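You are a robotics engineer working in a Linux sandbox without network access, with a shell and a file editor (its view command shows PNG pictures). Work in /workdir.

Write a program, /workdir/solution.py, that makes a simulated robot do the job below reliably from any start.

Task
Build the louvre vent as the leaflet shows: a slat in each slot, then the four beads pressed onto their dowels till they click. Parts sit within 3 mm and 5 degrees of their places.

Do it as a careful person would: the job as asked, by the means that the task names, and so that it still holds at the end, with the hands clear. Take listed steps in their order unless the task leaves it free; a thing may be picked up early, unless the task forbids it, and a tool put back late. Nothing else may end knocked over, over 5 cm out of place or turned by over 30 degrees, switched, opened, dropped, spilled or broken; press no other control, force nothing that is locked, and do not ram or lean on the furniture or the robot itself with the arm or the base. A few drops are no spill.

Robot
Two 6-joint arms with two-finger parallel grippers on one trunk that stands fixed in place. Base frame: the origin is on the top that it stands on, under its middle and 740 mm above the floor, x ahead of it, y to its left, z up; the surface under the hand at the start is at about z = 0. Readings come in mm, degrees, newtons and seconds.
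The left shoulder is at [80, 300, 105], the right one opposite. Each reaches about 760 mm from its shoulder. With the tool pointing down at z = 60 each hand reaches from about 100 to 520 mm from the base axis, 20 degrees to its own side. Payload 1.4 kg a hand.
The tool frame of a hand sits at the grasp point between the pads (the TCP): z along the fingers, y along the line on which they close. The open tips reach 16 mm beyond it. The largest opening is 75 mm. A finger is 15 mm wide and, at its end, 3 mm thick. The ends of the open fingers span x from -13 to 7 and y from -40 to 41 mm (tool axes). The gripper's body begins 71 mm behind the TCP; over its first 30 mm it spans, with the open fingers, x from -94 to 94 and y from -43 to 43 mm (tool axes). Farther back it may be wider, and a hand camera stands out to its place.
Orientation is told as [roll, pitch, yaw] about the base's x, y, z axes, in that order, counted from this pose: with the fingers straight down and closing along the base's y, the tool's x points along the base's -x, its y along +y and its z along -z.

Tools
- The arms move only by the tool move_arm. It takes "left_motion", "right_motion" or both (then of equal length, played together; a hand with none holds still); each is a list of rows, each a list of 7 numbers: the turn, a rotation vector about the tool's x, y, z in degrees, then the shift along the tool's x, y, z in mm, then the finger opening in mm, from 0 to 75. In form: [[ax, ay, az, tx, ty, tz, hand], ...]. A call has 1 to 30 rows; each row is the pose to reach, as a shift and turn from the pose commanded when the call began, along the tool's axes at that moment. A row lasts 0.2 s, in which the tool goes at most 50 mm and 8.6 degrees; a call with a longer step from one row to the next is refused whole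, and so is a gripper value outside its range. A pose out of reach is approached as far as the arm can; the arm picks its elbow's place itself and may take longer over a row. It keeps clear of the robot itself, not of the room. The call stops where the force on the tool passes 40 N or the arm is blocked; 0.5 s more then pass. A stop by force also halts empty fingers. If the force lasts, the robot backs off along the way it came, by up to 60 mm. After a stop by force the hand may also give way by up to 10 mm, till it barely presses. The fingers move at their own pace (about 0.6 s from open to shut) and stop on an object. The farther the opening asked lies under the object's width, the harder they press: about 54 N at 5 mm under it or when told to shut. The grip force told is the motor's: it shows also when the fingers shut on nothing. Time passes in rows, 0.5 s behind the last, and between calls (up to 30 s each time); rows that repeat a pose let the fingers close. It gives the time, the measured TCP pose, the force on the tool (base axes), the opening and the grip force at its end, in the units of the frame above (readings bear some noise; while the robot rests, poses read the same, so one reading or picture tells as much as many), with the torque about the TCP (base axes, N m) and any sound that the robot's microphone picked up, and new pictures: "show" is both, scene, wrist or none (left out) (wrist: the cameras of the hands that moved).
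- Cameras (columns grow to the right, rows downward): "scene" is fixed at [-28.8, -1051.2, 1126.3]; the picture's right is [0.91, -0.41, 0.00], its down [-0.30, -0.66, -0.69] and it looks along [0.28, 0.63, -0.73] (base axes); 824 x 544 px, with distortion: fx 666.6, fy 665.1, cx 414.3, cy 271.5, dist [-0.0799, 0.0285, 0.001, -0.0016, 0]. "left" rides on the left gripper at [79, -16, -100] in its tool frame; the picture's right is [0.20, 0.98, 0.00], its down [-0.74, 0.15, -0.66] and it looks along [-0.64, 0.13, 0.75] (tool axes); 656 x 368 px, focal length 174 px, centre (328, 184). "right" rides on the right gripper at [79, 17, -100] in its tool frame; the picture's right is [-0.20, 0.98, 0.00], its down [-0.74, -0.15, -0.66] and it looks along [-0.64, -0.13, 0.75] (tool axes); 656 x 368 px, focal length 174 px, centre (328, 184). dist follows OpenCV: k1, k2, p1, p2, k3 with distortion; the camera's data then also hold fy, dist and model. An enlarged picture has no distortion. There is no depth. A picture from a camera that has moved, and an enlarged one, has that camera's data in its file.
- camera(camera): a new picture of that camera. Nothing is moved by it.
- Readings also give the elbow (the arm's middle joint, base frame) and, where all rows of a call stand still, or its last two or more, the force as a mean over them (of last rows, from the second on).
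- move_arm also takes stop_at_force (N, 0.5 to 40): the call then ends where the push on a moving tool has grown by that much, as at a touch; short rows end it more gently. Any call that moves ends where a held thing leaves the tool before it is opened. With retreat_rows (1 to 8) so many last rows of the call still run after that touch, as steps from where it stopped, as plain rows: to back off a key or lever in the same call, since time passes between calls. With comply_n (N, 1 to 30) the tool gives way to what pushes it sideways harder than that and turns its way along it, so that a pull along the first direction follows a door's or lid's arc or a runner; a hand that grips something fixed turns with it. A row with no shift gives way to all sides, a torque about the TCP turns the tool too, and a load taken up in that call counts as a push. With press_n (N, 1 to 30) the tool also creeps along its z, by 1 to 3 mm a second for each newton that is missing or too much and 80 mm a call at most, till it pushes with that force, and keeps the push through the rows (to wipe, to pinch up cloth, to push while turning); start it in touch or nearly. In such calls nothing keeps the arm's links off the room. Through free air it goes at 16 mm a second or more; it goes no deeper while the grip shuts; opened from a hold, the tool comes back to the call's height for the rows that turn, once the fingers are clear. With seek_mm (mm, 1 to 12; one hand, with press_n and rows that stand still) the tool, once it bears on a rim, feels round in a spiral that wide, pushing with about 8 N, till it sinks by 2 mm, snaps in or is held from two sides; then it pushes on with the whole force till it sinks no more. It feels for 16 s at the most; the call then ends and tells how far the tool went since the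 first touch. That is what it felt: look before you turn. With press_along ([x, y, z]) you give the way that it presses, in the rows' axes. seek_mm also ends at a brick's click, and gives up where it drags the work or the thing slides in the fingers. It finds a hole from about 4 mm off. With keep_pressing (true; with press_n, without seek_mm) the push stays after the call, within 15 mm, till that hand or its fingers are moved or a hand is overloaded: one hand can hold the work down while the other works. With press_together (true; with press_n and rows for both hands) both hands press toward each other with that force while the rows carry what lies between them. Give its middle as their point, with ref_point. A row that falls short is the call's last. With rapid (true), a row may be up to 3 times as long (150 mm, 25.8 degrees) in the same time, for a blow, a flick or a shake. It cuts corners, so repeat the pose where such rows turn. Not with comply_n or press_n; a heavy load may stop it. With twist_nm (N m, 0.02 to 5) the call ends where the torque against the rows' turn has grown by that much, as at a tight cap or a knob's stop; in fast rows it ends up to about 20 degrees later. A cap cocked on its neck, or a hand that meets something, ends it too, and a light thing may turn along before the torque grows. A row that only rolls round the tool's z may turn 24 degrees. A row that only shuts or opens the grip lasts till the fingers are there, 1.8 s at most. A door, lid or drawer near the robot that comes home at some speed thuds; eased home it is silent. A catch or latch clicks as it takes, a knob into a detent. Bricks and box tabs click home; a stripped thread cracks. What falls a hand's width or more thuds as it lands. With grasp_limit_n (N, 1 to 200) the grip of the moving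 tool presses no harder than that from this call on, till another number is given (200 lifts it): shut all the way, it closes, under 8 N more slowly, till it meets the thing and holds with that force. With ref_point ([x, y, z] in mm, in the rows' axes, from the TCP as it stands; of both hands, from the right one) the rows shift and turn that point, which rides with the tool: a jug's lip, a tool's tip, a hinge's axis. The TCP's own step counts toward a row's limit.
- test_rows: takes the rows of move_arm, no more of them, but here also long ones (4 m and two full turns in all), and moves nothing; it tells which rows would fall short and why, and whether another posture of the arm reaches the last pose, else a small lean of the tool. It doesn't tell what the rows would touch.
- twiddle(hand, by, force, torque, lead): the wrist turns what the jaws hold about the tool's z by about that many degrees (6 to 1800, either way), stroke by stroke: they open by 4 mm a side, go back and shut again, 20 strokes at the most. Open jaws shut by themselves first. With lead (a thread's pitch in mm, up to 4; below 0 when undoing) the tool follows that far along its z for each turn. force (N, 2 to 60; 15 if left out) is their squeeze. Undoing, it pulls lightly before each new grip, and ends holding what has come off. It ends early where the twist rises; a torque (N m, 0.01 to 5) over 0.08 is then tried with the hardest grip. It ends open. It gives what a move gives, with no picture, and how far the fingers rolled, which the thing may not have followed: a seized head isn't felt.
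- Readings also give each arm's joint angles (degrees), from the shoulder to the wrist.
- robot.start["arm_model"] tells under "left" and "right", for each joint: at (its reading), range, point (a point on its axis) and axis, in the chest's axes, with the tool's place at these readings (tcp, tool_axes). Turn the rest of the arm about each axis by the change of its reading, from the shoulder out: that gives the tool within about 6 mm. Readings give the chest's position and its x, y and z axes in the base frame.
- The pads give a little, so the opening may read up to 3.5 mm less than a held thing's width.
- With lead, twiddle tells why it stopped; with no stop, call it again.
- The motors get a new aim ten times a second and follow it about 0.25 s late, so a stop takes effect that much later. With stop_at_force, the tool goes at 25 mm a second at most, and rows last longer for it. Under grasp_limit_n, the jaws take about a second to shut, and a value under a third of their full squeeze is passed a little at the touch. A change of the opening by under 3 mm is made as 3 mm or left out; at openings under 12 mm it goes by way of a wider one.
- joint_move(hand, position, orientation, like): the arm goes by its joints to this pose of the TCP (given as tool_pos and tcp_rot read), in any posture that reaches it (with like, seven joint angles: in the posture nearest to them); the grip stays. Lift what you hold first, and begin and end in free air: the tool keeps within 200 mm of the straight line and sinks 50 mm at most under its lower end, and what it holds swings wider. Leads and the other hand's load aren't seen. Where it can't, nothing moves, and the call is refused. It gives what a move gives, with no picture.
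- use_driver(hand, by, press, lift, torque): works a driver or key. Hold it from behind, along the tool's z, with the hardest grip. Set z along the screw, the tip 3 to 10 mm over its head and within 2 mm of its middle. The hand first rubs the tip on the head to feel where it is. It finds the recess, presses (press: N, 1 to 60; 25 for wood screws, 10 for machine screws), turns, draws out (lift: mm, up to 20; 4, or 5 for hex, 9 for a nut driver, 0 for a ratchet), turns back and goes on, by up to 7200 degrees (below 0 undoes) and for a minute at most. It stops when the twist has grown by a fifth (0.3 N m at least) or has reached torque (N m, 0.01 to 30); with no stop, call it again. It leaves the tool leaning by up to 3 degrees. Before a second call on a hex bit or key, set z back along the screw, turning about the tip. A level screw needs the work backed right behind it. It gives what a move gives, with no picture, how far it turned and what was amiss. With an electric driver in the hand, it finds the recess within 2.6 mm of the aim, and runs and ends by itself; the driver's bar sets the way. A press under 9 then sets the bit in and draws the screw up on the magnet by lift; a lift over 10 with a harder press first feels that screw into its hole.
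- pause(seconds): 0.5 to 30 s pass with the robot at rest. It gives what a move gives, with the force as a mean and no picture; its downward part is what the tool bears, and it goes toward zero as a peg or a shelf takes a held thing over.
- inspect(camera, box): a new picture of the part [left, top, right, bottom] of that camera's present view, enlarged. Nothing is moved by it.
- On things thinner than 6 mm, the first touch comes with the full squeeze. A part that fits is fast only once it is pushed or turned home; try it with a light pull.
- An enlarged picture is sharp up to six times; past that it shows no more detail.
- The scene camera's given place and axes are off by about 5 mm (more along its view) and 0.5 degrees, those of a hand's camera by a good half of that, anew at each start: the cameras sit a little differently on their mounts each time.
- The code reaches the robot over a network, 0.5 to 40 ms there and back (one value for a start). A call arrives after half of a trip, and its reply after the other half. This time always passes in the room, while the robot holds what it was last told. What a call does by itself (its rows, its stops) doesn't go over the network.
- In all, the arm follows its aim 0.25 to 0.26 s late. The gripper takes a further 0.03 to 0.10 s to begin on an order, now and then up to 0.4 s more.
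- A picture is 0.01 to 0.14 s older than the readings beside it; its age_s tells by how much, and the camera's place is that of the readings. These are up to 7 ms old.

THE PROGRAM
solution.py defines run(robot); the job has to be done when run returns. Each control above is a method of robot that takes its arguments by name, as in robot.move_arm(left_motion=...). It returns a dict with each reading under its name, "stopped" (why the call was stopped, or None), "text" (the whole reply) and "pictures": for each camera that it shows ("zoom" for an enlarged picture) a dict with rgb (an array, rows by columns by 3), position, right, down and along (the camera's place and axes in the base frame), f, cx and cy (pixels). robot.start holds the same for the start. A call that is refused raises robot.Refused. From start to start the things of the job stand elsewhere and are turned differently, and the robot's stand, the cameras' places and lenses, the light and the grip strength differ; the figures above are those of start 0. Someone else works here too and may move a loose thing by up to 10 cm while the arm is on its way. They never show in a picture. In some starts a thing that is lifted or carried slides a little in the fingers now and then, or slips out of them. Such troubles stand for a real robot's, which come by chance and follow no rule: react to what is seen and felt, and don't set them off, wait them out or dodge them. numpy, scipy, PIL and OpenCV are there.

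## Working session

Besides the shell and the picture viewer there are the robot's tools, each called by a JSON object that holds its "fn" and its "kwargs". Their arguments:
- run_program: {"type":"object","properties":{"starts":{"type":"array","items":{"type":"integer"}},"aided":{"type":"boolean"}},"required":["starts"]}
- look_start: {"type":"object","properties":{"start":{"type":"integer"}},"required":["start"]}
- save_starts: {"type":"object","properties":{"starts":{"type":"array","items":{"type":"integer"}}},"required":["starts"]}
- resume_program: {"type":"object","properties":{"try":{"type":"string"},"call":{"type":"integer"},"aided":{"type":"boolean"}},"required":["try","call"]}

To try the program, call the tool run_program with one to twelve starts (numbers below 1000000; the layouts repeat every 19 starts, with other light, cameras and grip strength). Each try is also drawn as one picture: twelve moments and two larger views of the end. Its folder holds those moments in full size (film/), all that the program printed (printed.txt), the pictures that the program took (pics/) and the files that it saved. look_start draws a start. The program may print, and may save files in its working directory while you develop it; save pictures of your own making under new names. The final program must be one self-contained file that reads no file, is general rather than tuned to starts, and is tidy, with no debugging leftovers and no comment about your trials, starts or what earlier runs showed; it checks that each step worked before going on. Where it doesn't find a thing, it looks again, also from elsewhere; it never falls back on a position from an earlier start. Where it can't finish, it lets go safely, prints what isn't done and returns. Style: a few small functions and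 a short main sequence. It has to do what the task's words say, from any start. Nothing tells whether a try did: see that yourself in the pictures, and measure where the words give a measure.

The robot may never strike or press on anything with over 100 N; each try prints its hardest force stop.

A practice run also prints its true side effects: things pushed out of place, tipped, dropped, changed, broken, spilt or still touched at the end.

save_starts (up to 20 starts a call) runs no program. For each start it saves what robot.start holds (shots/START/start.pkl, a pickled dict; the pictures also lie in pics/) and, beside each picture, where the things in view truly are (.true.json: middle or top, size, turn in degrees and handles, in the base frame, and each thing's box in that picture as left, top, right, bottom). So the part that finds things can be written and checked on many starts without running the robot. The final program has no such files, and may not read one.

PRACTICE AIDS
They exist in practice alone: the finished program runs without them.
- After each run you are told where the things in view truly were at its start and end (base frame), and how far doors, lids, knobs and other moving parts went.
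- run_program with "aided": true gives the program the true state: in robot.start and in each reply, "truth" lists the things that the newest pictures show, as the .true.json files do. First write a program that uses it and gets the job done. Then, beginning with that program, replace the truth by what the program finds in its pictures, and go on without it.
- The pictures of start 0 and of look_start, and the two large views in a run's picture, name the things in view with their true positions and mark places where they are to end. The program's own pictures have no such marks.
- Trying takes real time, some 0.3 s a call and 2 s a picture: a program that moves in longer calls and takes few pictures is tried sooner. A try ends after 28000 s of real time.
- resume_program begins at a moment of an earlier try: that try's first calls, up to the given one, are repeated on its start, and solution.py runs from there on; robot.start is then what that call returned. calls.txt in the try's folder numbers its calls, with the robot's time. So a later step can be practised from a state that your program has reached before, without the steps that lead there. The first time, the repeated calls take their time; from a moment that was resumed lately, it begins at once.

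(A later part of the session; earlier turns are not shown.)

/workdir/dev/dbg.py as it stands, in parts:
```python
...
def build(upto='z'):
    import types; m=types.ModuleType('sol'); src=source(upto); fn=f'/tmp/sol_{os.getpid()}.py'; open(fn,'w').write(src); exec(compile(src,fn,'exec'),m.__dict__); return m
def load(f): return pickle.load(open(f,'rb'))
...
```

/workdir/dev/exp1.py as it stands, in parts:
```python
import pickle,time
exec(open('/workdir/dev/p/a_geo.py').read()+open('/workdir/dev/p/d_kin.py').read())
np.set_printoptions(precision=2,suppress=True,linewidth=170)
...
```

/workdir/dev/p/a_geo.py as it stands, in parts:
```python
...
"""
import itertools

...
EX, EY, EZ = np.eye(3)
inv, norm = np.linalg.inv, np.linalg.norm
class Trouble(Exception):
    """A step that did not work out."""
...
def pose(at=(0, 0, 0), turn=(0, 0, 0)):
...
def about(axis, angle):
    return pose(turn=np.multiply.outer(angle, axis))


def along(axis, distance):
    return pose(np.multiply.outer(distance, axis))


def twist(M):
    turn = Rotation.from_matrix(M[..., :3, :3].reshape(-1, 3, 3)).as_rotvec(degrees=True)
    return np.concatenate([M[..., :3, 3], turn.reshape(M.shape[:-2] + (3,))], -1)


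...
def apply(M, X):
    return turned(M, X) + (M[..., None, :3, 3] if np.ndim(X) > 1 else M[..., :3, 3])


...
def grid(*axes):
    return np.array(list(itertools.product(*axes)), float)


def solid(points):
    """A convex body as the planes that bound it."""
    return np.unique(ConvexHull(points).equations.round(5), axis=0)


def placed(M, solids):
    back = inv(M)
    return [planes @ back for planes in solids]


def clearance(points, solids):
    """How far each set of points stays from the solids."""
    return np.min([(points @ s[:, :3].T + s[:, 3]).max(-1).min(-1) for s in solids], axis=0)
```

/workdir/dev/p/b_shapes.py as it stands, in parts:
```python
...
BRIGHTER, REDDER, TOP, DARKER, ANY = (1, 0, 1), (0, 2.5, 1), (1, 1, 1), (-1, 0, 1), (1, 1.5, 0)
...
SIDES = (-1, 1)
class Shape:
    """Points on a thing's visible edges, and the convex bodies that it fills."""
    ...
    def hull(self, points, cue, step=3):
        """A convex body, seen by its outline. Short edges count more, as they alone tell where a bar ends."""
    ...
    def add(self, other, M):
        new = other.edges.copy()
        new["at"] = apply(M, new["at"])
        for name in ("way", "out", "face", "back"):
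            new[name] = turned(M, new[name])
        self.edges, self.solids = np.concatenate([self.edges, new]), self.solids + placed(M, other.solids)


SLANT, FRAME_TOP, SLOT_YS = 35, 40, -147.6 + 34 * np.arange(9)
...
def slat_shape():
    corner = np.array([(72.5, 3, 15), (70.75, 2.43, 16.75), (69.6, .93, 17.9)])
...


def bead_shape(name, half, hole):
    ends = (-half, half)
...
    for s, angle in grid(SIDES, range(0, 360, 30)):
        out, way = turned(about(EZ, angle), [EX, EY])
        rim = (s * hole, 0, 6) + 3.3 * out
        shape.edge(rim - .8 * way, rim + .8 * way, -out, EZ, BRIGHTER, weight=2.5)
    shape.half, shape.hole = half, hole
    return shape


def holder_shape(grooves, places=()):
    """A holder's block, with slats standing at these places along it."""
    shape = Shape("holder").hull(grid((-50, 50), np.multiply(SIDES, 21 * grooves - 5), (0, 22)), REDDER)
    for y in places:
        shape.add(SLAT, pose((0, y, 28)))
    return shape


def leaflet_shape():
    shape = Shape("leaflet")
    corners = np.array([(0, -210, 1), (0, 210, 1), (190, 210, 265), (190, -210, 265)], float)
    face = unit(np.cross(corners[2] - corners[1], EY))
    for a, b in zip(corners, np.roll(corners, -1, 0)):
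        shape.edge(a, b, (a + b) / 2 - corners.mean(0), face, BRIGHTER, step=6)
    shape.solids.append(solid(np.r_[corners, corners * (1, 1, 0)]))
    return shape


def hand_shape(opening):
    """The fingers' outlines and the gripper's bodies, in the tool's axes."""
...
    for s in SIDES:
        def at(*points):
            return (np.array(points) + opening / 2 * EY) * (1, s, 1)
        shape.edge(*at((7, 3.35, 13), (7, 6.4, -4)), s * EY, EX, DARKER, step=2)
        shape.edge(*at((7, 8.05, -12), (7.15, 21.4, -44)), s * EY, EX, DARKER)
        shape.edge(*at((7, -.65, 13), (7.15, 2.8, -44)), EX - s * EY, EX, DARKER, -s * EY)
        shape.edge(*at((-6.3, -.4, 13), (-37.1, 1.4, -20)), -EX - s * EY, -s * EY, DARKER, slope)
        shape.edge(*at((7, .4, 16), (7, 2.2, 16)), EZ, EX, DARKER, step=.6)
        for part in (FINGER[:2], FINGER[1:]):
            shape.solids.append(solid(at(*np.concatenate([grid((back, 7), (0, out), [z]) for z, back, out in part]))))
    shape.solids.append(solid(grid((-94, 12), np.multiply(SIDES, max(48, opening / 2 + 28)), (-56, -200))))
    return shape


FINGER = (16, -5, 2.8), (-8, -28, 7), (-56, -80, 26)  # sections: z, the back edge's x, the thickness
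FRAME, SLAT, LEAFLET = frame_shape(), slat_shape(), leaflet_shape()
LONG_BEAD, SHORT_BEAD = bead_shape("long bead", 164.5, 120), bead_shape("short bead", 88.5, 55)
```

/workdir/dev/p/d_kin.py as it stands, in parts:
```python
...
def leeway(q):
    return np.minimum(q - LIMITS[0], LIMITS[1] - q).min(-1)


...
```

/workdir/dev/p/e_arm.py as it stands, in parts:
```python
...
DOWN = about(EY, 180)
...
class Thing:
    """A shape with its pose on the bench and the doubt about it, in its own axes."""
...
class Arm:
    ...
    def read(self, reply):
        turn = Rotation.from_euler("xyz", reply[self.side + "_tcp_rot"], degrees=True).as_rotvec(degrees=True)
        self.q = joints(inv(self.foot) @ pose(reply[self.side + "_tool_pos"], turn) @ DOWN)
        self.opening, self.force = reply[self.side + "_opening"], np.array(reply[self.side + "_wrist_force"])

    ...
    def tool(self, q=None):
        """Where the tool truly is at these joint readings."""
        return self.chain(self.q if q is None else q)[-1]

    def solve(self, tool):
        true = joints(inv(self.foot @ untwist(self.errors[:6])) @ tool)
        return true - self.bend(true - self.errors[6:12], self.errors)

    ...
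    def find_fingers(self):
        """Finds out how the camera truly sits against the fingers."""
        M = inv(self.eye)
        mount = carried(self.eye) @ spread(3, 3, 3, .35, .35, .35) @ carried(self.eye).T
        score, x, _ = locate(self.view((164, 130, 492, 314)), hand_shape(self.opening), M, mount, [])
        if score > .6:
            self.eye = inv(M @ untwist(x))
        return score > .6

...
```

View /workdir/v/a.png

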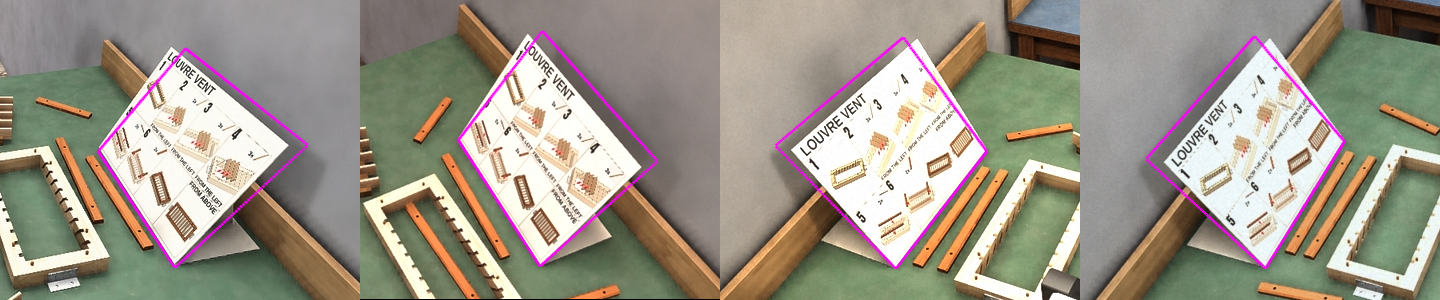

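```bash
cd /workdir/dev; python3 - <<'E'
s=open('p/b_shapes.py').read()
s=s.replace('(190, 210, 265), (190, -210, 265)','(153, 210, 265), (153, -210, 265)').replace('corners * (1, 1, 0)','corners * (1.25, 1, 0)')
s=s.replace('''    return Shape("slat").hull((grid(SIDES, SIDES, SIDES)[:, None] * corner).reshape(-1, 3), ANY, step=2)
''','''    shape = Shape("slat").hull((grid(SIDES, SIDES, SIDES)[:, None] * corner).reshape(-1, 3), ANY, step=2)
    shape.half, shape.offsets, shape.alike = np.array([72.5, 3, 18]), (0, 15, 30, 45), pose(turn=np.eye(4, 3, -1) * 180)
    return shape
''')
s=s.replace('def bead_shape(name, half, hole)','def bead_shape(name, half, hole, offsets)')
s=s.replace('''    shape.half, shape.hole = half, hole
''','''    shape.half, shape.hole, shape.offsets, shape.alike = np.array([half, 12, 6]), hole, offsets, about(EZ, [0, 180])
''')
s=s.replace('''LONG_BEAD, SHORT_BEAD = bead_shape("long bead", 164.5, 120), bead_shape("short bead", 88.5, 55)''','''LONG_BEAD = bead_shape("long bead", 164.5, 120, (45, 65, 85, 105, 130))
SHORT_BEAD = bead_shape("short bead", 88.5, 55, (0, -20, 20, 40, 65))''')
s=s.replace('def hand_shape(opening):','@functools.cache\ndef hand_shape(opening):')
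open('p/b_shapes.py','w').write(s)
s=open('p/a_geo.py').read().replace('import itertools','import functools\nimport itertools'); open('p/a_geo.py','w').write(s)
s=open('p/e_arm.py').read().replace('hand_shape(self.opening)','hand_shape(round(self.opening, 1))'); open('p/e_arm.py','w').write(s)
E
cat > p/f_plan.py <<'E'

# ---------------------------------------------------------------- choosing grips and ways

FIXTURES = [np.array([[0, 0, 1, 4.]])] + [solid(grid((x - r, x + r), (y - r, y + r), (0, 170)))
                                          for x, y, r in ((0, 0, 55), (60, 300, 45), (60, -300, 45))]
HOVER, DETOUR = 42, 12  # the height over a grip; what a hand-over costs


@functools.cache
def hand_bulk(opening, sign):
    """The hand with its camera and wrist, with a margin: its solids, and points on them."""
    wide = max(51, opening / 2 + 31)
    parts = [grid(np.linspace(-98, 15, 4), np.linspace(-wide, wide, 4), (-53, -95)), grid((-85, 0), (-42, 42), (-95, -215)),
             grid((58, 102), np.add((-22, 22), -17 * sign), (-80, -130))]
    fingers = [grid(np.linspace(back, 7, 3), np.multiply(SIDES, opening / 2 + out), [z])
               for z, back, out in np.r_[np.linspace(*FINGER[:2], 4), np.linspace(*FINGER[1:], 3)[1:]]]
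    return hand_shape(opening).solids[:4] + [solid(part) for part in parts], np.concatenate(parts + fingers)


def width_in(shape, grip):
    return 2 * shape.half[abs(grip[1, :3]).argmax()]


def gap_for(shape, grip):
    """The opening that takes the thing with some room."""
    return max(width_in(shape, grip) + 9, 18)


@functools.cache
def grips_of(shape):
    """The ways to hold a bar, as its poses in the tool's axes, and how awkward each is."""
    grips, costs = [], []
    for roll, flip, offset, tilt in grid(range(0, 360, 90), (0, 180), shape.offsets, range(-30, 51, 10)):
        half = shape.half[1 if roll % 180 else 2]
        depth = min(13, 2 * half - 1.5 - 7 * abs(np.sin(np.radians(tilt))))
        grips.append(pose((0, 0, 16), (0, tilt, 0)) @ pose((-offset, 0, half - depth)) @ DOWN @ about(EX, roll) @ about(EZ, flip))
        costs.append((tilt / 30) ** 2 + ((offset - shape.offsets[0]) / 40) ** 2 + (3 if roll % 180 else 0))
    return np.array(grips), np.array(costs)


def room(bench, arm, tools, gap, skip=(), load=False):
    """How far the hand, and with it its load if asked, stays from everything else at these tool poses."""
    things = [t for t in bench.things if t not in skip and t is not arm.load]
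    other = bench.other(arm)
    solids, points = hand_bulk(round(gap), arm.sign)
    if load and arm.load:
        points = np.r_[points, apply(arm.grip, arm.load.shape.edges["at"][::6])]
    around = FIXTURES + [s for t in things for s in t.solids]
    around += [] if other in skip else placed(other.tool(), hand_bulk(round(other.opening), other.sign)[0])
    marks = np.concatenate([apply(t.pose, t.shape.edges["at"][::7]) for t in things] + [[(0, 0, -999)]])
    return np.minimum(clearance(apply(tools, points), around), clearance(apply(inv(tools), marks), solids))


def strain(bench, arm, stations, gap, skip=()):
    """For each row of tool poses that the hand has to pass, how tight it is; infinite where it can't be done."""
    spare = leeway(arm.solve(stations)).min(1)
    cost, can = np.full(len(stations), np.inf), spare > 3
    if can.any():
        free = room(bench, arm, stations[can, 0], gap, skip)
        cost[can] = np.where(free > .5, 4 * np.exp(-spare[can] / 6) + 4 * np.exp(-free.clip(0) / 3), np.inf)
    return cost


def picking(bench, arm, thing):
    """The cost of taking the thing up with each of its grips."""
    grips, cost = grips_of(thing.shape)
    tools = thing.pose @ inv(grips)
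    cost = np.where(abs(tools[:, 2, 1]) < .75, cost, np.inf) + 3 * abs(tools[:, 2, 1])
    stations = np.stack([along(EZ, up) @ tools for up in (0, HOVER)], 1)
    gaps = np.array([gap_for(thing.shape, grip) for grip in grips])
    for gap in set(gaps):
        some = (gaps == gap) & (tools[:, 2, 2] < -.4) & np.isfinite(cost)
        cost[(gaps == gap) & ~some] = np.inf
        cost[some] += strain(bench, arm, stations[some], gap, [bench.other(arm)])
    return cost


def placing(bench, arm, shape, grips, seat, skip=()):
    """The cost of putting a thing held by each grip at its seat, for each of its turns that look alike."""
    ways = (grips[:, None] @ shape.alike).reshape(-1, 4, 4)
    cost = np.full(len(ways), np.inf)
    some = (abs(ways[:, 1, 1]) > .95) & (ways[:, 2, 2] < -.4)
    stations = np.stack([seat.pose @ along(EZ, up) @ inv(ways[some]) for up in (seat.release, seat.entry + 25)], 1)
    cost[some] = strain(bench, arm, stations, 2 * shape.half[1] + 8, [bench.other(arm), *skip])
    return cost.reshape(len(grips), -1)


def onward(bench, arm, shape, seat, skip=()):
    """For each grip, the cost from holding the thing on: of placing it, or of passing it to the other hand."""
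    grips, cost = grips_of(shape)
    return np.minimum(placing(bench, arm, shape, grips, seat, skip).min(1), DETOUR + cost)


def plan_pick(bench, things, seat):
    """The cheapest choice of thing, arm and grip for filling the seat."""
    best = (np.inf,)
    for arm in bench.arms:
        rest = onward(bench, arm, things[0].shape, seat, things[:1] * (len(things) == 1))
        for thing in things:
            cost = picking(bench, arm, thing) + rest + norm(thing.pose[:3, 3] - seat.pose[:3, 3]) / 500
            best = min(best, (cost.min(), thing, arm, grips_of(thing.shape)[0][cost.argmin()]), key=lambda plan: plan[0])
    if np.isinf(best[0]):
        raise Trouble(f"no {things[0].shape.name} can be reached")
    return best[1:]


MEETINGS = np.array([pose((x, y, z), (0, 0, yaw)) @ about(EX, roll) for x, y, z, yaw, roll in
                     grid((240, 300, 360), (-50, 0, 50), (150, 210), (-20, 0, 20, 160, 180, 200), range(0, 360, 30))])


def plan_meeting(bench, giver, seat):
    """Where the other hand can best take the giver's load, and with which grip."""
    taker, thing = bench.other(giver), giver.load
    grips, cost = grips_of(thing.shape)
    cost = cost + onward(bench, taker, thing.shape, seat, [thing])
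    solids, points = hand_bulk(round(giver.opening + 12), giver.sign)
    for i, grip in enumerate(grips):
        own_solids, own_points = hand_bulk(round(gap_for(thing.shape, grip)), taker.sign)
        M = np.array([giver.grip @ inv(grip) @ along(EZ, -back) for back in (0, 20)])
        free = min(clearance(apply(M, own_points), solids + placed(giver.grip, thing.shape.solids)).min() + 2,
                   clearance(apply(inv(M), points), own_solids).min())
        cost[i] += np.inf if free < 5 else 4 * np.exp(-free / 8)
    giving = strain(bench, giver, MEETINGS[:, None] @ inv(giver.grip) @ along(EZ, [0, -HOVER]), giver.opening + 12, [taker])
    places, best = np.argsort(giving)[:min(250, np.isfinite(giving).sum())], (np.inf,)
    for i in np.argsort(cost)[:40]:
        if cost[i] < best[0] and len(places):
            stations = MEETINGS[places, None] @ inv(grips[i]) @ along(EZ, [0, -HOVER])
            total = cost[i] + giving[places] + strain(bench, taker, stations, gap_for(thing.shape, grips[i]), [giver, thing])
            best = min(best, (total.min(), MEETINGS[places[total.argmin()]], grips[i]), key=lambda plan: plan[0])
    if np.isinf(best[0]):
        raise Trouble(f"the hands can't pass the {thing.shape.name}")
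    return best[1:]


def plan_way(bench, arm, goal):
    """Postures from here to the goal posture, in an arch just high enough to clear everything."""
    count = int(abs(goal - arm.q).max() / 4) + 6
    t = (1 - np.cos(np.linspace(0, np.pi, count)))[:, None] / 2
    ways = []
    for height, ahead in grid((0, 6, 14, 25, 40), (0, .3, -.3)):
        way = arm.q + (goal - arm.q) * t - height * np.sin(np.pi * t) ** .7 * (0, 1, ahead * 2, 0, 0, 0)
        way = way.clip(LIMITS[0] + 1, LIMITS[1] - 1)
        tools = arm.tool(way)
        free = room(bench, arm, tools, max(arm.gap, arm.opening), load=True)
        need = np.minimum(*[free[end] - 2 + .25 * norm(tools[:, :3, 3] - tools[end, :3, 3], axis=1) for end in (0, -1)])
        ways.append(((free - np.minimum(need, 22)).min(), free[1:].min() - min(free[0], 3), way[1:]))
        if ways[-1][0] >= 0:
            break
    _, free, way = max(ways, key=lambda w: w[0])
    if free < 0:
        raise Trouble("there is no free way")
    return way

E
cat > t6.py <<'E'
from dbg import *; import truth,collections; S=build('f'); globals().update({k:v for k,v in S.__dict__.items() if not k.startswith('__')})
Seat=collections.namedtuple('Seat','shape pose entry release')
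class B:
    def other(s,a): return s.arms[a is s.arms[0]]
class Rb: start=load('../shots/2/start.pkl')
def desc(sh,g):
    G,_=grips_of(sh); i=np.argmin(abs(G-g).sum((1,2))); r=grid(range(0,360,90),(0,180),sh.offsets,range(-30,51,10))[i]; return f'{"W" if r[0]%180 else ""}{r[2]:.0f}/{r[3]:.0f}'
for i in map(int,sys.argv[1:]):
    T=truth.things(i); b=B(); b.arms=[Arm(Rb,'left',1),Arm(Rb,'right',-1)]; P=lambda t,z=0:pose([t[0],t[1],z],[0,0,t[2]]); F=P(T['frame'][0]); t0=time.time()
    REST=lambda a:np.array([85*a.sign,-8,105,78,0,0.])
    for a in b.arms: a.q=REST(a)
    b.things=[Thing(FRAME,F),Thing(LEAFLET,P(T['leaflet'][0]))]; loose=[]
    for n in(4,5):
        H=P(T['holder%d'%n][0]); b.things.append(Thing(holder_shape(n),H)); loose+=[Thing(SLAT,H@pose([0,42*(k-(n-1)/2),28])) for k in range(n)]
    loose+=[Thing(sh,P(t,6)) for sh in(LONG_BEAD,SHORT_BEAD) for t in T[sh.name]]; b.things+=loose
    for t in loose[9:11]:
        if abs(t.pose[0,3]-F[0,3])<60: t.pose=F@pose([-140,0,6],[0,0,90])
    seats=[Seat(SLAT,F@pose([0,y,40],[35,0,0])@along(EZ,-24.4),42.4,10) for y in SLOT_YS]+[Seat(LONG_BEAD,F@pose([x,0,46],[0,0,90]),10,3) for x in(76.5,-76.5)]+[Seat(SHORT_BEAD,F@pose([0,y,46]),10,3) for y in(-177,177)]
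    out=[]
    for seat in seats:
      o=''
      try:
        th,a,g=plan_pick(b,[t for t in loose if t.shape is seat.shape],seat); o=a.side[0]+desc(th.shape,g); loose.remove(th)
        q=a.solve(along(EZ,HOVER)@th.pose@inv(g)); a.gap=a.opening=gap_for(th.shape,g); plan_way(b,a,q); a.q=q; a.load,a.grip=th,g; a.gap=a.opening=width_in(th.shape,g)
        for k in range(3):
            c=placing(b,a,th.shape,a.grip[None],seat)[0]
            if np.isfinite(c.min()): break
            M,g=plan_meeting(b,a,seat); q=a.solve(M@inv(a.grip)); plan_way(b,a,q); a.q=q; th.pose=M; t=b.other(a); t.gap=t.opening=gap_for(th.shape,g); plan_way(b,t,t.solve(M@inv(g)@along(EZ,-HOVER)))
            t.q=t.solve(M@inv(g)); t.load,t.grip,a.load=th,g,None; a.q=a.solve(a.tool()@along(EZ,-HOVER)); plan_way(b,a,REST(a)); a.q=REST(a); a=t; o+='>'+a.side[0]+desc(th.shape,g)
            if len(sys.argv)==2: print(twist(M))
        else: raise Trouble('loop')
        a.grip=a.grip@th.shape.alike[c.argmin()]; q=a.solve(seat.pose@along(EZ,seat.entry+25)@inv(a.grip)); plan_way(b,a,q); a.q=q; a.load=None; th.pose=seat.pose; plan_way(b,a,REST(a)); o+=f'({c.min():.1f})'
      except Trouble as e: o+=' !!'+str(e)
      for a in b.arms: a.q=REST(a); a.load=None
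      out.append(o)
    print(i,' '.join(out[:9]),'|',' '.join(out[9:]),round(time.time()-t0),'s',flush=True)
E
export OMP_NUM_THREADS=1; python3 t6.py 2
```

```text
[300.     0.   210.     0.   127.28 127.28]
[300.     0.   210.     0.   127.28 127.28]
[300.     0.   210.     0.   127.28 127.28]
2 r0/10(2.7) r0/10(0.1) r0/0(0.1) r0/0(0.1) l0/0>r0/0(0.1) l0/0>r0/0(0.1) l0/40(3.6) l0/40(2.4) l0/0>r0/0(0.1) | r45/10(1.1) l45/20(0.9) r0/10(0.9) l0/10(0.9) 9 s
```

```bash
cd /workdir/dev; ls -la . p; cat p/a_geo.py p/b_shapes.py
```

```text
.:
total 31276
drwxr-xr-x 4 agent agent     4096 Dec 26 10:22 .
drwxr-xr-x 8 agent agent     4096 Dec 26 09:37 ..
-rw-r--r-- 1 agent agent 15944559 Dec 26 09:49 V.pkl
-rw-r--r-- 1 agent agent 15945046 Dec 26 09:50 V2.pkl
-rw-r--r-- 1 agent agent     3516 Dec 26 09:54 V3.pkl
drwxr-xr-x 2 agent agent     4096 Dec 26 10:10 __pycache__
-rw-r--r-- 1 agent agent     6224 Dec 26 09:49 bundle.py
-rw-r--r-- 1 agent agent     1601 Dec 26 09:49 bundle2.py
-rw-r--r-- 1 agent agent     5616 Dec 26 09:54 bundle3.py
-rw-r--r-- 1 agent agent     1426 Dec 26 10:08 dbg.py
-rw-r--r-- 1 agent agent     1486 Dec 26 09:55 errm.py
-rw-r--r-- 1 agent agent     2544 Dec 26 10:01 exp1.py
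-rw-r--r-- 1 agent agent     2940 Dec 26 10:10 exp2.py
-rw-r--r-- 1 agent agent     1335 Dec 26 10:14 exp3.py
-rw-r--r-- 1 agent agent     1282 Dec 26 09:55 fing.py
-rw-r--r-- 1 agent agent     2421 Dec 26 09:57 fing2.py
-rw-r--r-- 1 agent agent      946 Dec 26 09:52 fric.py
-rw-r--r-- 1 agent agent     1344 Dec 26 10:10 hook.py
-rw-r--r-- 1 agent agent     1220 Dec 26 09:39 mont.py
drwxr-xr-x 2 agent agent     4096 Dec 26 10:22 p
-rw-r--r-- 1 agent agent     1056 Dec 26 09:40 reach.py
-rw-r--r-- 1 agent agent      959 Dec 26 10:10 show.py
-rw-r--r-- 1 agent agent      847 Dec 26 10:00 t1.py
-rw-r--r-- 1 agent agent      529 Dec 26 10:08 t2.py
-rw-r--r-- 1 agent agent      537 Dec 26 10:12 t3.py
-rw-r--r-- 1 agent agent     1597 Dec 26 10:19 t4.py
-rw-r--r-- 1 agent agent      526 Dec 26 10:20 t5.py
-rw-r--r-- 1 agent agent     2789 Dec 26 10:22 t6.py
-rw-r--r-- 1 agent agent      904 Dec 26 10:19 truth.py
-rw-r--r-- 1 agent agent     5838 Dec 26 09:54 vis.py
-rw-r--r-- 1 agent agent     5870 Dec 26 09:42 xlib.py

p:
total 48
drwxr-xr-x 2 agent agent 4096 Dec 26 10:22 .
drwxr-xr-x 4 agent agent 4096 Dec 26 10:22 ..
-rw-r--r-- 1 agent agent 2485 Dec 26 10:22 a_geo.py
-rw-r--r-- 1 agent agent 7065 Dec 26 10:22 b_shapes.py
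-rw-r--r-- 1 agent agent 7793 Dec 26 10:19 c_vision.py
-rw-r--r-- 1 agent agent 2015 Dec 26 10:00 d_kin.py
-rw-r--r-- 1 agent agent 6978 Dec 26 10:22 e_arm.py
-rw-r--r-- 1 agent agent 8097 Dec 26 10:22 f_plan.py
"""Builds the louvre vent: nine slats into the frame's slots, then four beads onto their dowels.

Lengths are mm and angles degrees. A pose is a 4x4 matrix; a twist is a shift and a rotation vector.
Things are found and followed by fitting models of their edges to the pictures.
"""
import functools
import itertools

import cv2
import numpy as np
from scipy.spatial import ConvexHull
from scipy.spatial.transform import Rotation

EX, EY, EZ = np.eye(3)
inv, norm = np.linalg.inv, np.linalg.norm


class Trouble(Exception):
    """A step that did not work out."""


# ---------------------------------------------------------------- geometry

def pose(at=(0, 0, 0), turn=(0, 0, 0)):
    at, w = np.broadcast_arrays(np.asarray(at, float), np.radians(turn))
    angle, K = norm(w, axis=-1)[..., None, None] / np.pi, np.cross(np.eye(3), w[..., None, :])
    M = np.zeros(at.shape[:-1] + (4, 4))
    M[..., :3, :3] = np.eye(3) + np.sinc(angle) * K + np.sinc(angle / 2) ** 2 / 2 * K @ K
    M[..., :3, 3], M[..., 3, 3] = at, 1
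    return M


def about(axis, angle):
    return pose(turn=np.multiply.outer(angle, axis))


def along(axis, distance):
    return pose(np.multiply.outer(distance, axis))


def twist(M):
    turn = Rotation.from_matrix(M[..., :3, :3].reshape(-1, 3, 3)).as_rotvec(degrees=True)
    return np.concatenate([M[..., :3, 3], turn.reshape(M.shape[:-2] + (3,))], -1)


def untwist(x):
    return pose(x[..., :3], x[..., 3:])


def carried(M):
    """The matrix that takes a small twist from the axes M into those that M is given in."""
    R = M[:3, :3]
    return np.block([[R, np.radians(np.cross(M[:3, 3], R.T).T)], [0 * R, R]])


def spread(*sigmas):
    return np.diag(np.square(sigmas, dtype=float))


def turned(M, X):
    return np.asarray(X, float) @ np.swapaxes(M[..., :3, :3], -1, -2)


def apply(M, X):
    return turned(M, X) + (M[..., None, :3, 3] if np.ndim(X) > 1 else M[..., :3, 3])


def unit(v):
    return v / (norm(v, axis=-1, keepdims=True) + 1e-12)


def grid(*axes):
    return np.array(list(itertools.product(*axes)), float)


def solid(points):
    """A convex body as the planes that bound it."""
    return np.unique(ConvexHull(points).equations.round(5), axis=0)


def placed(M, solids):
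    back = inv(M)
    return [planes @ back for planes in solids]


def clearance(points, solids):
    """How far each set of points stays from the solids."""
    return np.min([(points @ s[:, :3].T + s[:, 3]).max(-1).min(-1) for s in solids], axis=0)


# ---------------------------------------------------------------- the parts

# How an edge shows: the weights of brightness and redness inside against outside, and whether the sign is known.
BRIGHTER, REDDER, TOP, DARKER, ANY = (1, 0, 1), (0, 2.5, 1), (1, 1, 1), (-1, 0, 1), (1, 1.5, 0)
EDGE = np.dtype([(k, float, 3) for k in ("at", "way", "out", "face", "back", "cue")] + [("length", float), ("weight", float)])
SIDES = (-1, 1)


class Shape:
    """Points on a thing's visible edges, and the convex bodies that it fills."""

    def __init__(self, name):
        self.name, self.edges, self.solids = name, np.zeros(0, EDGE), []

    def edge(self, a, b, out, face, cue, back=None, step=3, weight=1):
        """An edge of a face; with the face behind it given, it counts only where it is an outline."""
        a, b = np.array([a, b], float)
        length = norm(b - a)
        new = np.zeros(int(np.ceil(length / step)), EDGE)
        new["at"] = (a + b) / 2 + np.outer((np.arange(len(new)) + .5) / len(new) - .5, b - a) * max(.6, 1 - 1.6 / length)
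        new["way"], new["out"], new["face"], new["cue"] = (b - a) / length, out, face, cue
        new["back"], new["length"], new["weight"] = -np.array(face) if back is None else back, length / len(new), weight
        self.edges = np.concatenate([self.edges, new])

    def hull(self, points, cue, step=3):
        """A convex body, seen by its outline. Short edges count more, as they alone tell where a bar ends."""
        hull = ConvexHull(points)
        for i, k in np.ndindex(hull.neighbors.shape):
            face, back = hull.equations[[i, hull.neighbors[i, k]], :3]
            if i < hull.neighbors[i, k] and face @ back < .999:
                a, b = np.delete(points[hull.simplices[i]], k, 0)
                self.edge(a, b, face + back, face, cue, back, step, 1 if norm(a - b) > 50 else 2.5)
        self.solids.append(solid(points))
        return self

    def add(self, other, M):
        new = other.edges.copy()
        new["at"] = apply(M, new["at"])
        for name in ("way", "out", "face", "back"):
            new[name] = turned(M, new[name])
        self.edges, self.solids = np.concatenate([self.edges, new]), self.solids + placed(M, other.solids)


SLANT, FRAME_TOP, SLOT_YS = 35, 40, -147.6 + 34 * np.arange(9)
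DOWELS = [(x * 76.5, y * 120) for x in SIDES for y in SIDES] + [(x * 55, y * 177) for x in SIDES for y in SIDES]


def frame_shape():
    shape, z, run = Shape("frame"), FRAME_TOP, np.tan(np.radians(SLANT))
    for s in SIDES:
        shape.edge((s * 95, -195, z), (s * 95, 195, z), s * EX, EZ, TOP)
        shape.edge((s * 95, -195, 0), (s * 95, 195, 0), -EZ, s * EX, REDDER, step=6)
        shape.edge((s * 65, -165, 0), (s * 65, 165, 0), -EZ, -s * EX, REDDER, step=6)
        shape.edge((-65, s * 165, z), (65, s * 165, z), -s * EY, EZ, TOP)
        shape.edge((-65, s * 165, 0), (65, s * 165, 0), -EZ, -s * EY, REDDER, step=6)
        for a, b in zip(np.r_[-165, SLOT_YS + 5.4], np.r_[SLOT_YS - 7, 165]):
            shape.edge((s * 65, a, z), (s * 65, b, z), -s * EX, EZ, TOP)
        for y in SLOT_YS:
            shape.edge((s * 73, y - 4, z), (s * 73, y + 5.4, z), -s * EX, EZ, BRIGHTER)
            shape.edge((s * 65, y + 5.4, z), (s * 73, y + 5.4, z), -EY, EZ, BRIGHTER)
            for k in SIDES:
                shape.edge(*[(s * 65, y + k * 4.14 + d * run, z - d) for d in (6, 31)], -k * EY, -s * EX, BRIGHTER, step=4)
        for k in SIDES:
            shape.edge((k * 95, s * 195, z), (k * 38, s * 195, z), s * EY, EZ, TOP)
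            shape.edge((k * 95, s * 195, 0), (k * 45, s * 195, 0), -EZ, s * EY, REDDER, step=6)
        shape.solids += [solid(grid((s * 65, s * 95), (-195, 195), (0, z))), solid(grid((-95, 95), (s * 165, s * 195), (0, z)))]
    for x, y in DOWELS:
        shape.solids.append(solid(grid((x - 2.5, x + 2.5), (y - 2.5, y + 2.5), (z, z + 10))))
        for angle in range(0, 360, 20):
            back, out, face = turned(about(EZ, [angle - 10, angle, angle + 10]), EX)
            shape.edge((x, y, z + 1) + 3.05 * out, (x, y, z + 6.5) + 3.05 * out, out, face, DARKER, back, step=2)
    return shape


def slat_shape():
    corner = np.array([(72.5, 3, 15), (70.75, 2.43, 16.75), (69.6, .93, 17.9)])
    shape = Shape("slat").hull((grid(SIDES, SIDES, SIDES)[:, None] * corner).reshape(-1, 3), ANY, step=2)
    shape.half, shape.offsets, shape.alike = np.array([72.5, 3, 18]), (0, 15, 30, 45), pose(turn=np.eye(4, 3, -1) * 180)
    return shape


def bead_shape(name, half, hole, offsets):
    ends = (-half, half)
    shape = Shape(name).hull(np.r_[grid(ends, (-12, 12), (-6, 2.4)), grid(ends, (-8.5, 8.5), [6])], REDDER)
    for s, angle in grid(SIDES, range(0, 360, 30)):
        out, way = turned(about(EZ, angle), [EX, EY])
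        rim = (s * hole, 0, 6) + 3.3 * out
        shape.edge(rim - .8 * way, rim + .8 * way, -out, EZ, BRIGHTER, weight=2.5)
    shape.half, shape.hole, shape.offsets, shape.alike = np.array([half, 12, 6]), hole, offsets, about(EZ, [0, 180])
    return shape


def holder_shape(grooves, places=()):
    """A holder's block, with slats standing at these places along it."""
    shape = Shape("holder").hull(grid((-50, 50), np.multiply(SIDES, 21 * grooves - 5), (0, 22)), REDDER)
    for y in places:
        shape.add(SLAT, pose((0, y, 28)))
    return shape


def leaflet_shape():
    shape = Shape("leaflet")
    corners = np.array([(0, -210, 1), (0, 210, 1), (153, 210, 265), (153, -210, 265)], float)
    face = unit(np.cross(corners[2] - corners[1], EY))
    for a, b in zip(corners, np.roll(corners, -1, 0)):
        shape.edge(a, b, (a + b) / 2 - corners.mean(0), face, BRIGHTER, step=6)
    shape.solids.append(solid(np.r_[corners, corners * (1.25, 1, 0)]))
    return shape


@functools.cache
def hand_shape(opening):
    """The fingers' outlines and the gripper's bodies, in the tool's axes."""
    shape, slope = Shape("hand"), unit(EZ - EX)
    for s in SIDES:
        def at(*points):
            return (np.array(points) + opening / 2 * EY) * (1, s, 1)
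        shape.edge(*at((7, 3.35, 13), (7, 6.4, -4)), s * EY, EX, DARKER, step=2)
        shape.edge(*at((7, 8.05, -12), (7.15, 21.4, -44)), s * EY, EX, DARKER)
        shape.edge(*at((7, -.65, 13), (7.15, 2.8, -44)), EX - s * EY, EX, DARKER, -s * EY)
        shape.edge(*at((-6.3, -.4, 13), (-37.1, 1.4, -20)), -EX - s * EY, -s * EY, DARKER, slope)
        shape.edge(*at((7, .4, 16), (7, 2.2, 16)), EZ, EX, DARKER, step=.6)
        for part in (FINGER[:2], FINGER[1:]):
            shape.solids.append(solid(at(*np.concatenate([grid((back, 7), (0, out), [z]) for z, back, out in part]))))
    shape.solids.append(solid(grid((-94, 12), np.multiply(SIDES, max(48, opening / 2 + 28)), (-56, -200))))
    return shape


FINGER = (16, -5, 2.8), (-8, -28, 7), (-56, -80, 26)  # sections: z, the back edge's x, the thickness
FRAME, SLAT, LEAFLET = frame_shape(), slat_shape(), leaflet_shape()
LONG_BEAD = bead_shape("long bead", 164.5, 120, (45, 65, 85, 105, 130))
SHORT_BEAD = bead_shape("short bead", 88.5, 55, (0, -20, 20, 40, 65))
```

```bash
cd /workdir/dev; cat p/c_vision.py p/d_kin.py
```

```text
# ---------------------------------------------------------------- fitting shapes to pictures

RANDOM = np.random.default_rng(0)


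class View:
    """An undistorted picture, or an enlarged part of one, as brightness and redness."""

    def __init__(self, picture):
        self.rgb = picture["rgb"].astype("f4")
        self.tone = np.dstack([self.rgb.mean(2), self.rgb[..., 0] - self.rgb[..., 1]])
        self.f, self.centre, self.size = picture["f"], np.array([picture["cx"], picture["cy"]]), np.array(self.rgb.shape[1::-1])
        self.camera = pose(picture["position"])
        self.camera[:3, :3] = Rotation.from_matrix(np.transpose([picture[k] for k in ("right", "down", "along")])).as_matrix()

    def project(self, Y):
        return Y[..., :2] / np.maximum(Y[..., 2:], 1) * self.f + self.centre

    def shows(self, Y):
        return (Y[..., 2] > 20) & (abs(self.project(Y) - self.size / 2) < self.size / 2 - 3).all(-1)


def sample(image, pixels):
    return cv2.remap(image, (pixels - .5).astype("f4"), None, cv2.INTER_LINEAR, borderMode=cv2.BORDER_REPLICATE)


def hidden(Y, solids):
    """Which points, in the camera's axes, lie behind one of the solids."""
    found = np.zeros(len(Y), bool)
    for planes in solids:
        rate = Y @ planes[:, :3].T + 1e-9
        meet = -(planes[:, 3] + .3) / rate
        found |= np.where(rate < 0, meet, 0).max(1) < np.where(rate > 0, meet, 1).min(1).clip(max=1)
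    return found


def visible(view, shape, M, hiders):
    """The edge points that should show: the points, their pixels, outward directions, cues and weights."""
    edges = shape.edges
    Y = apply(M, edges["at"])
    ray = unit(Y) @ M[:3, :3]
    plain = (edges["face"] == -edges["back"]).all(1)
    seen = ((edges["face"] * ray).sum(1) * (edges["back"] * ray).sum(1) < -.03 * plain) & view.shows(Y)
    seen[seen] = ~hidden(Y[seen], placed(M, shape.solids) + hiders)
    edges, Y = edges[seen], Y[seen]
    pixels = view.project(Y)
    way, out = (view.project(Y + .1 * turned(M, edges[k])) - pixels for k in ("way", "out"))
    normal = unit(way[:, ::-1] * (-1, 1))
    normal *= np.sign((out * normal).sum(1))[:, None]
    return edges["at"], pixels, normal, edges["cue"], edges["weight"] * (norm(way, axis=1) * edges["length"] * 2.5).clip(max=1.5)


def contrast(step, cue):
    return np.where(cue[..., 2] > 0, (step * cue[..., :2]).sum(-1), norm(step * cue[..., :2], axis=-1))


def nearest_edges(view, pixels, normal, cue, reach):
    """How far along its normal each point's edge lies in the picture, and whether there is one."""
    offsets = np.arange(-reach - 1.5, reach + 1.6, .5)
    lines = pixels[:, None] + normal[:, None] * offsets[:, None]
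    tone = sum(sample(view.tone, lines + (normal[:, ::-1] * (-k, k))[:, None]) for k in (-1, 0, 1)) / 3
    steps = contrast(tone[:, :-4] - tone[:, 4:], cue[:, None])
    a, b, c, offsets = steps[:, :-2], steps[:, 1:-1], steps[:, 2:], offsets[3:-3]
    power = np.where((b >= a) & (b > c), np.minimum(b / (tone[:, 3:-3, 0] + 20), .35), 0)
    best = np.arange(len(pixels)), (power * np.exp(-.5 * (offsets / reach) ** 2)).argmax(1)
    return offsets[best[1]] + .25 * (a - c)[best] / np.minimum((a - 2 * b + c)[best], -1e-6), power[best] > .05


def refine(view, shape, M, doubt, hiders, x):
    """Moves the shape at M by a twist onto the edges. Gives the share that fits, the twist and its doubt."""
    prior = inv(doubt)
    for reach in (4, 3, 2, 1.5):
        X, pixels, normal, cue, weight = visible(view, shape, M @ untwist(x), hiders)
        if not len(X):
            return 0, x, doubt
        offset, there = nearest_edges(view, pixels, normal, cue, reach)
        found = pixels + normal * offset[:, None]
        for k in range(4):
            Y = apply(M @ untwist(x), X)
            miss = ((view.project(Y) - found) * normal).sum(1)
            slope = view.f * np.c_[normal, -(normal * Y[:, :2]).sum(1) / Y[:, 2]] / Y[:, 2:] @ M[:3, :3]
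            J = np.c_[slope, np.radians(np.cross(turned(untwist(x), X), slope))]
            trust = weight * there / (1 + (miss * (2 + k) / reach) ** 2) ** 2 / max(1, reach / 2) ** 2
            left = inv(J.T @ (J * trust[:, None]) + prior)
            x = x - left @ (J.T @ (trust * miss) + prior @ x)
    return (weight * there * (abs(miss) < .8)).sum() / (weight.sum() + 8), x, left


def guesses(view, shape, M, doubt, hiders):
    """Some twists within the doubt that lay the shape's edges roughly on the picture's."""
    X, pixels, normal, cue, weight = visible(view, shape, M, hiders)
    if weight.sum() < 5:
        return []
    chosen = RANDOM.choice(len(X), 120, p=weight / weight.sum())
    X, pixels, normal, cue = X[chosen], pixels[chosen], normal[chosen], cue[chosen]
    root, prior = np.linalg.cholesky(doubt).T, inv(doubt)
    tries = RANDOM.normal(size=(3000, 6)) @ root * 1.3
    width = np.quantile(abs(((view.project(apply(M @ untwist(tries[:100]), X)) - pixels) * normal).sum(-1)).mean(0), .9)
    if width < 1.5:
        return []
    for shrink in (.3, .15, .08):
        blur = np.clip(width * shrink * 1.3, 1.2, 6)
        soft = cv2.GaussianBlur(view.tone, (0, 0), blur)
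        at = view.project(apply(M @ untwist(tries), X))
        inner, outer = sample(soft, at - normal * blur), sample(soft, at + normal * blur)
        score = (contrast(inner - outer, cue) / (inner[..., 0] + outer[..., 0] + 40)).clip(-.03, .15).mean(1)
        best = tries[np.argsort((tries @ prior * tries).sum(1) * 3e-4 - score)[:30]]
        tries = np.r_[best, np.tile(best, (40, 1)) + RANDOM.normal(size=(1200, 6)) @ root * shrink]
    return list(best[[0, 1, 3, 9, 20]])


def locate(view, shape, M, doubt, hiders):
    """The best fit of a shape that is thought to lie at M from the camera."""
    fits = [refine(view, shape, M, doubt, hiders, x) for x in [np.zeros(6)] + guesses(view, shape, M, doubt, hiders)]
    return max(fits, key=lambda fit: fit[0] - .003 * fit[1] @ inv(doubt) @ fit[1])


BENCH_XS, BENCH_YS, CELL = np.arange(20, 720, 3), np.arange(-780, 780, 3), 3


def spots(view, camera, level, cue, bars, yaws, count=8):
    """Where on the bench a pattern of level bars (middle x, y, half length, half width) shows best."""
    Y = apply(inv(camera), np.stack(np.broadcast_arrays(BENCH_XS, BENCH_YS[:, None], level), -1))
    tone = cv2.GaussianBlur(sample(cv2.GaussianBlur(view.tone, (0, 0), .7), view.project(Y)), (0, 0), .8)
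    slopes = np.array(np.gradient(tone @ cue[:2])[::-1]) / (tone[..., 0] + 20) * view.shows(Y)
    slopes = (slopes / (norm(slopes, axis=0) + .04)).astype("f4")
    corners = [[(x + a * abs(dx), y + b * abs(dy), 0) for a, b in ((-1, -1), (1, -1), (1, 1), (-1, 1))[::int(np.sign(dx))]]
               for x, y, dx, dy in bars]
    sides = [(np.array(bar[i - 1]), np.array(bar[i])) for bar in corners for i in range(4)]
    points = np.concatenate([np.linspace(a, b, int(norm(b - a)) + 1) for a, b in sides])
    inward = np.concatenate([[np.cross(EZ, unit(b - a)) * (1 if norm(b - a) > 50 else 2.5)] * (int(norm(b - a)) + 1) for a, b in sides])
    half, scores = int(norm(points, axis=1).max() / CELL) + 1, []
    for turn in about(EZ, yaws):
        column, row = np.rint(turned(turn, points)[:, :2].T / CELL).astype(int) + half
        kernels = np.zeros((2 * half + 1, 2 * half + 1, 3), "f4")
        np.add.at(kernels, (row, column), turned(turn, inward) / len(points))
        scores.append(sum(cv2.filter2D(slopes[k], -1, kernels[..., k], borderType=cv2.BORDER_CONSTANT) for k in (0, 1)))
    best, yaw = np.max(scores, 0), yaws[np.argmax(scores, 0)]
    peaks = np.argwhere(best == cv2.dilate(best, np.ones((11, 11))))
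    peaks = peaks[np.argsort(-best[tuple(peaks.T)])[:count]]
    return [pose((BENCH_XS[j], BENCH_YS[i], 0), (0, 0, yaw[i, j])) for i, j in peaks if best[i, j] > .12]


# ---------------------------------------------------------------- arm kinematics

SHOULDER, UPPER_ARM, FOREARM, BEND, WRIST, HAND = (20, 0, 105), 264, 252.2, 13.76, 74, (43.3, 0, 166.6)
LIMITS = np.array([[-140, -88, 2, -88, -88, -118], [140, 118, 175, 88, 88, 118]])
AXES = EZ, EY, EY, EY, EX, EZ
LINKS = pose(SHOULDER), along(EZ, UPPER_ARM), along(turned(about(EY, -BEND), EZ), FOREARM), along(EZ, WRIST), pose(), pose(HAND)


def links(q):
    """The poses of the arm's links over its foot, the last being the tool's."""
    return list(itertools.accumulate((about(a, q[..., j]) @ LINKS[j] for j, a in enumerate(AXES)), np.matmul))


def joints(tool):
    """The joint angles for tool poses over the arm's foot; the elbow is straightened past its limit out of reach."""
    wrist = apply(tool, -np.array(HAND))
    heading = np.arctan2(wrist[..., 1], wrist[..., 0])
    R = about(EZ, -np.degrees(heading)) @ tool
    pitch = np.pi - np.arctan2(R[..., 0, 2], -R[..., 2, 2])
    out = np.hypot(wrist[..., 0], wrist[..., 1]) - SHOULDER[0] - WRIST * np.sin(pitch)
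    up = wrist[..., 2] - SHOULDER[2] - WRIST * np.cos(pitch)
    fold = np.arccos(np.clip((out ** 2 + up ** 2 - UPPER_ARM ** 2 - FOREARM ** 2) / (2 * UPPER_ARM * FOREARM), -1, 1))
    lean = np.arctan2(out, up) - np.arctan2(FOREARM * np.sin(fold), UPPER_ARM + FOREARM * np.cos(fold))
    elbow = np.where(fold > .3, fold + np.radians(BEND), 0)
    return np.degrees(np.stack([heading, lean, elbow, pitch - lean - elbow, -np.arcsin(R[..., 1, 2].clip(-1, 1)),
                                np.arctan2(R[..., 1, 0], R[..., 1, 1])], -1))


def leeway(q):
    return np.minimum(q - LIMITS[0], LIMITS[1] - q).min(-1)


def levers(q):
    """For each joint, the lever on which the hand's weight hangs, in metres."""
    chain = links(q)
    return np.stack([np.cross(turned(M, a), chain[-1][..., :3, 3] / 2 + chain[-2][..., :3, 3] / 2 - before[..., :3, 3])[..., 2]
                     for a, M, before in zip(AXES, chain, [pose()] + chain)], -1) / 1000
```

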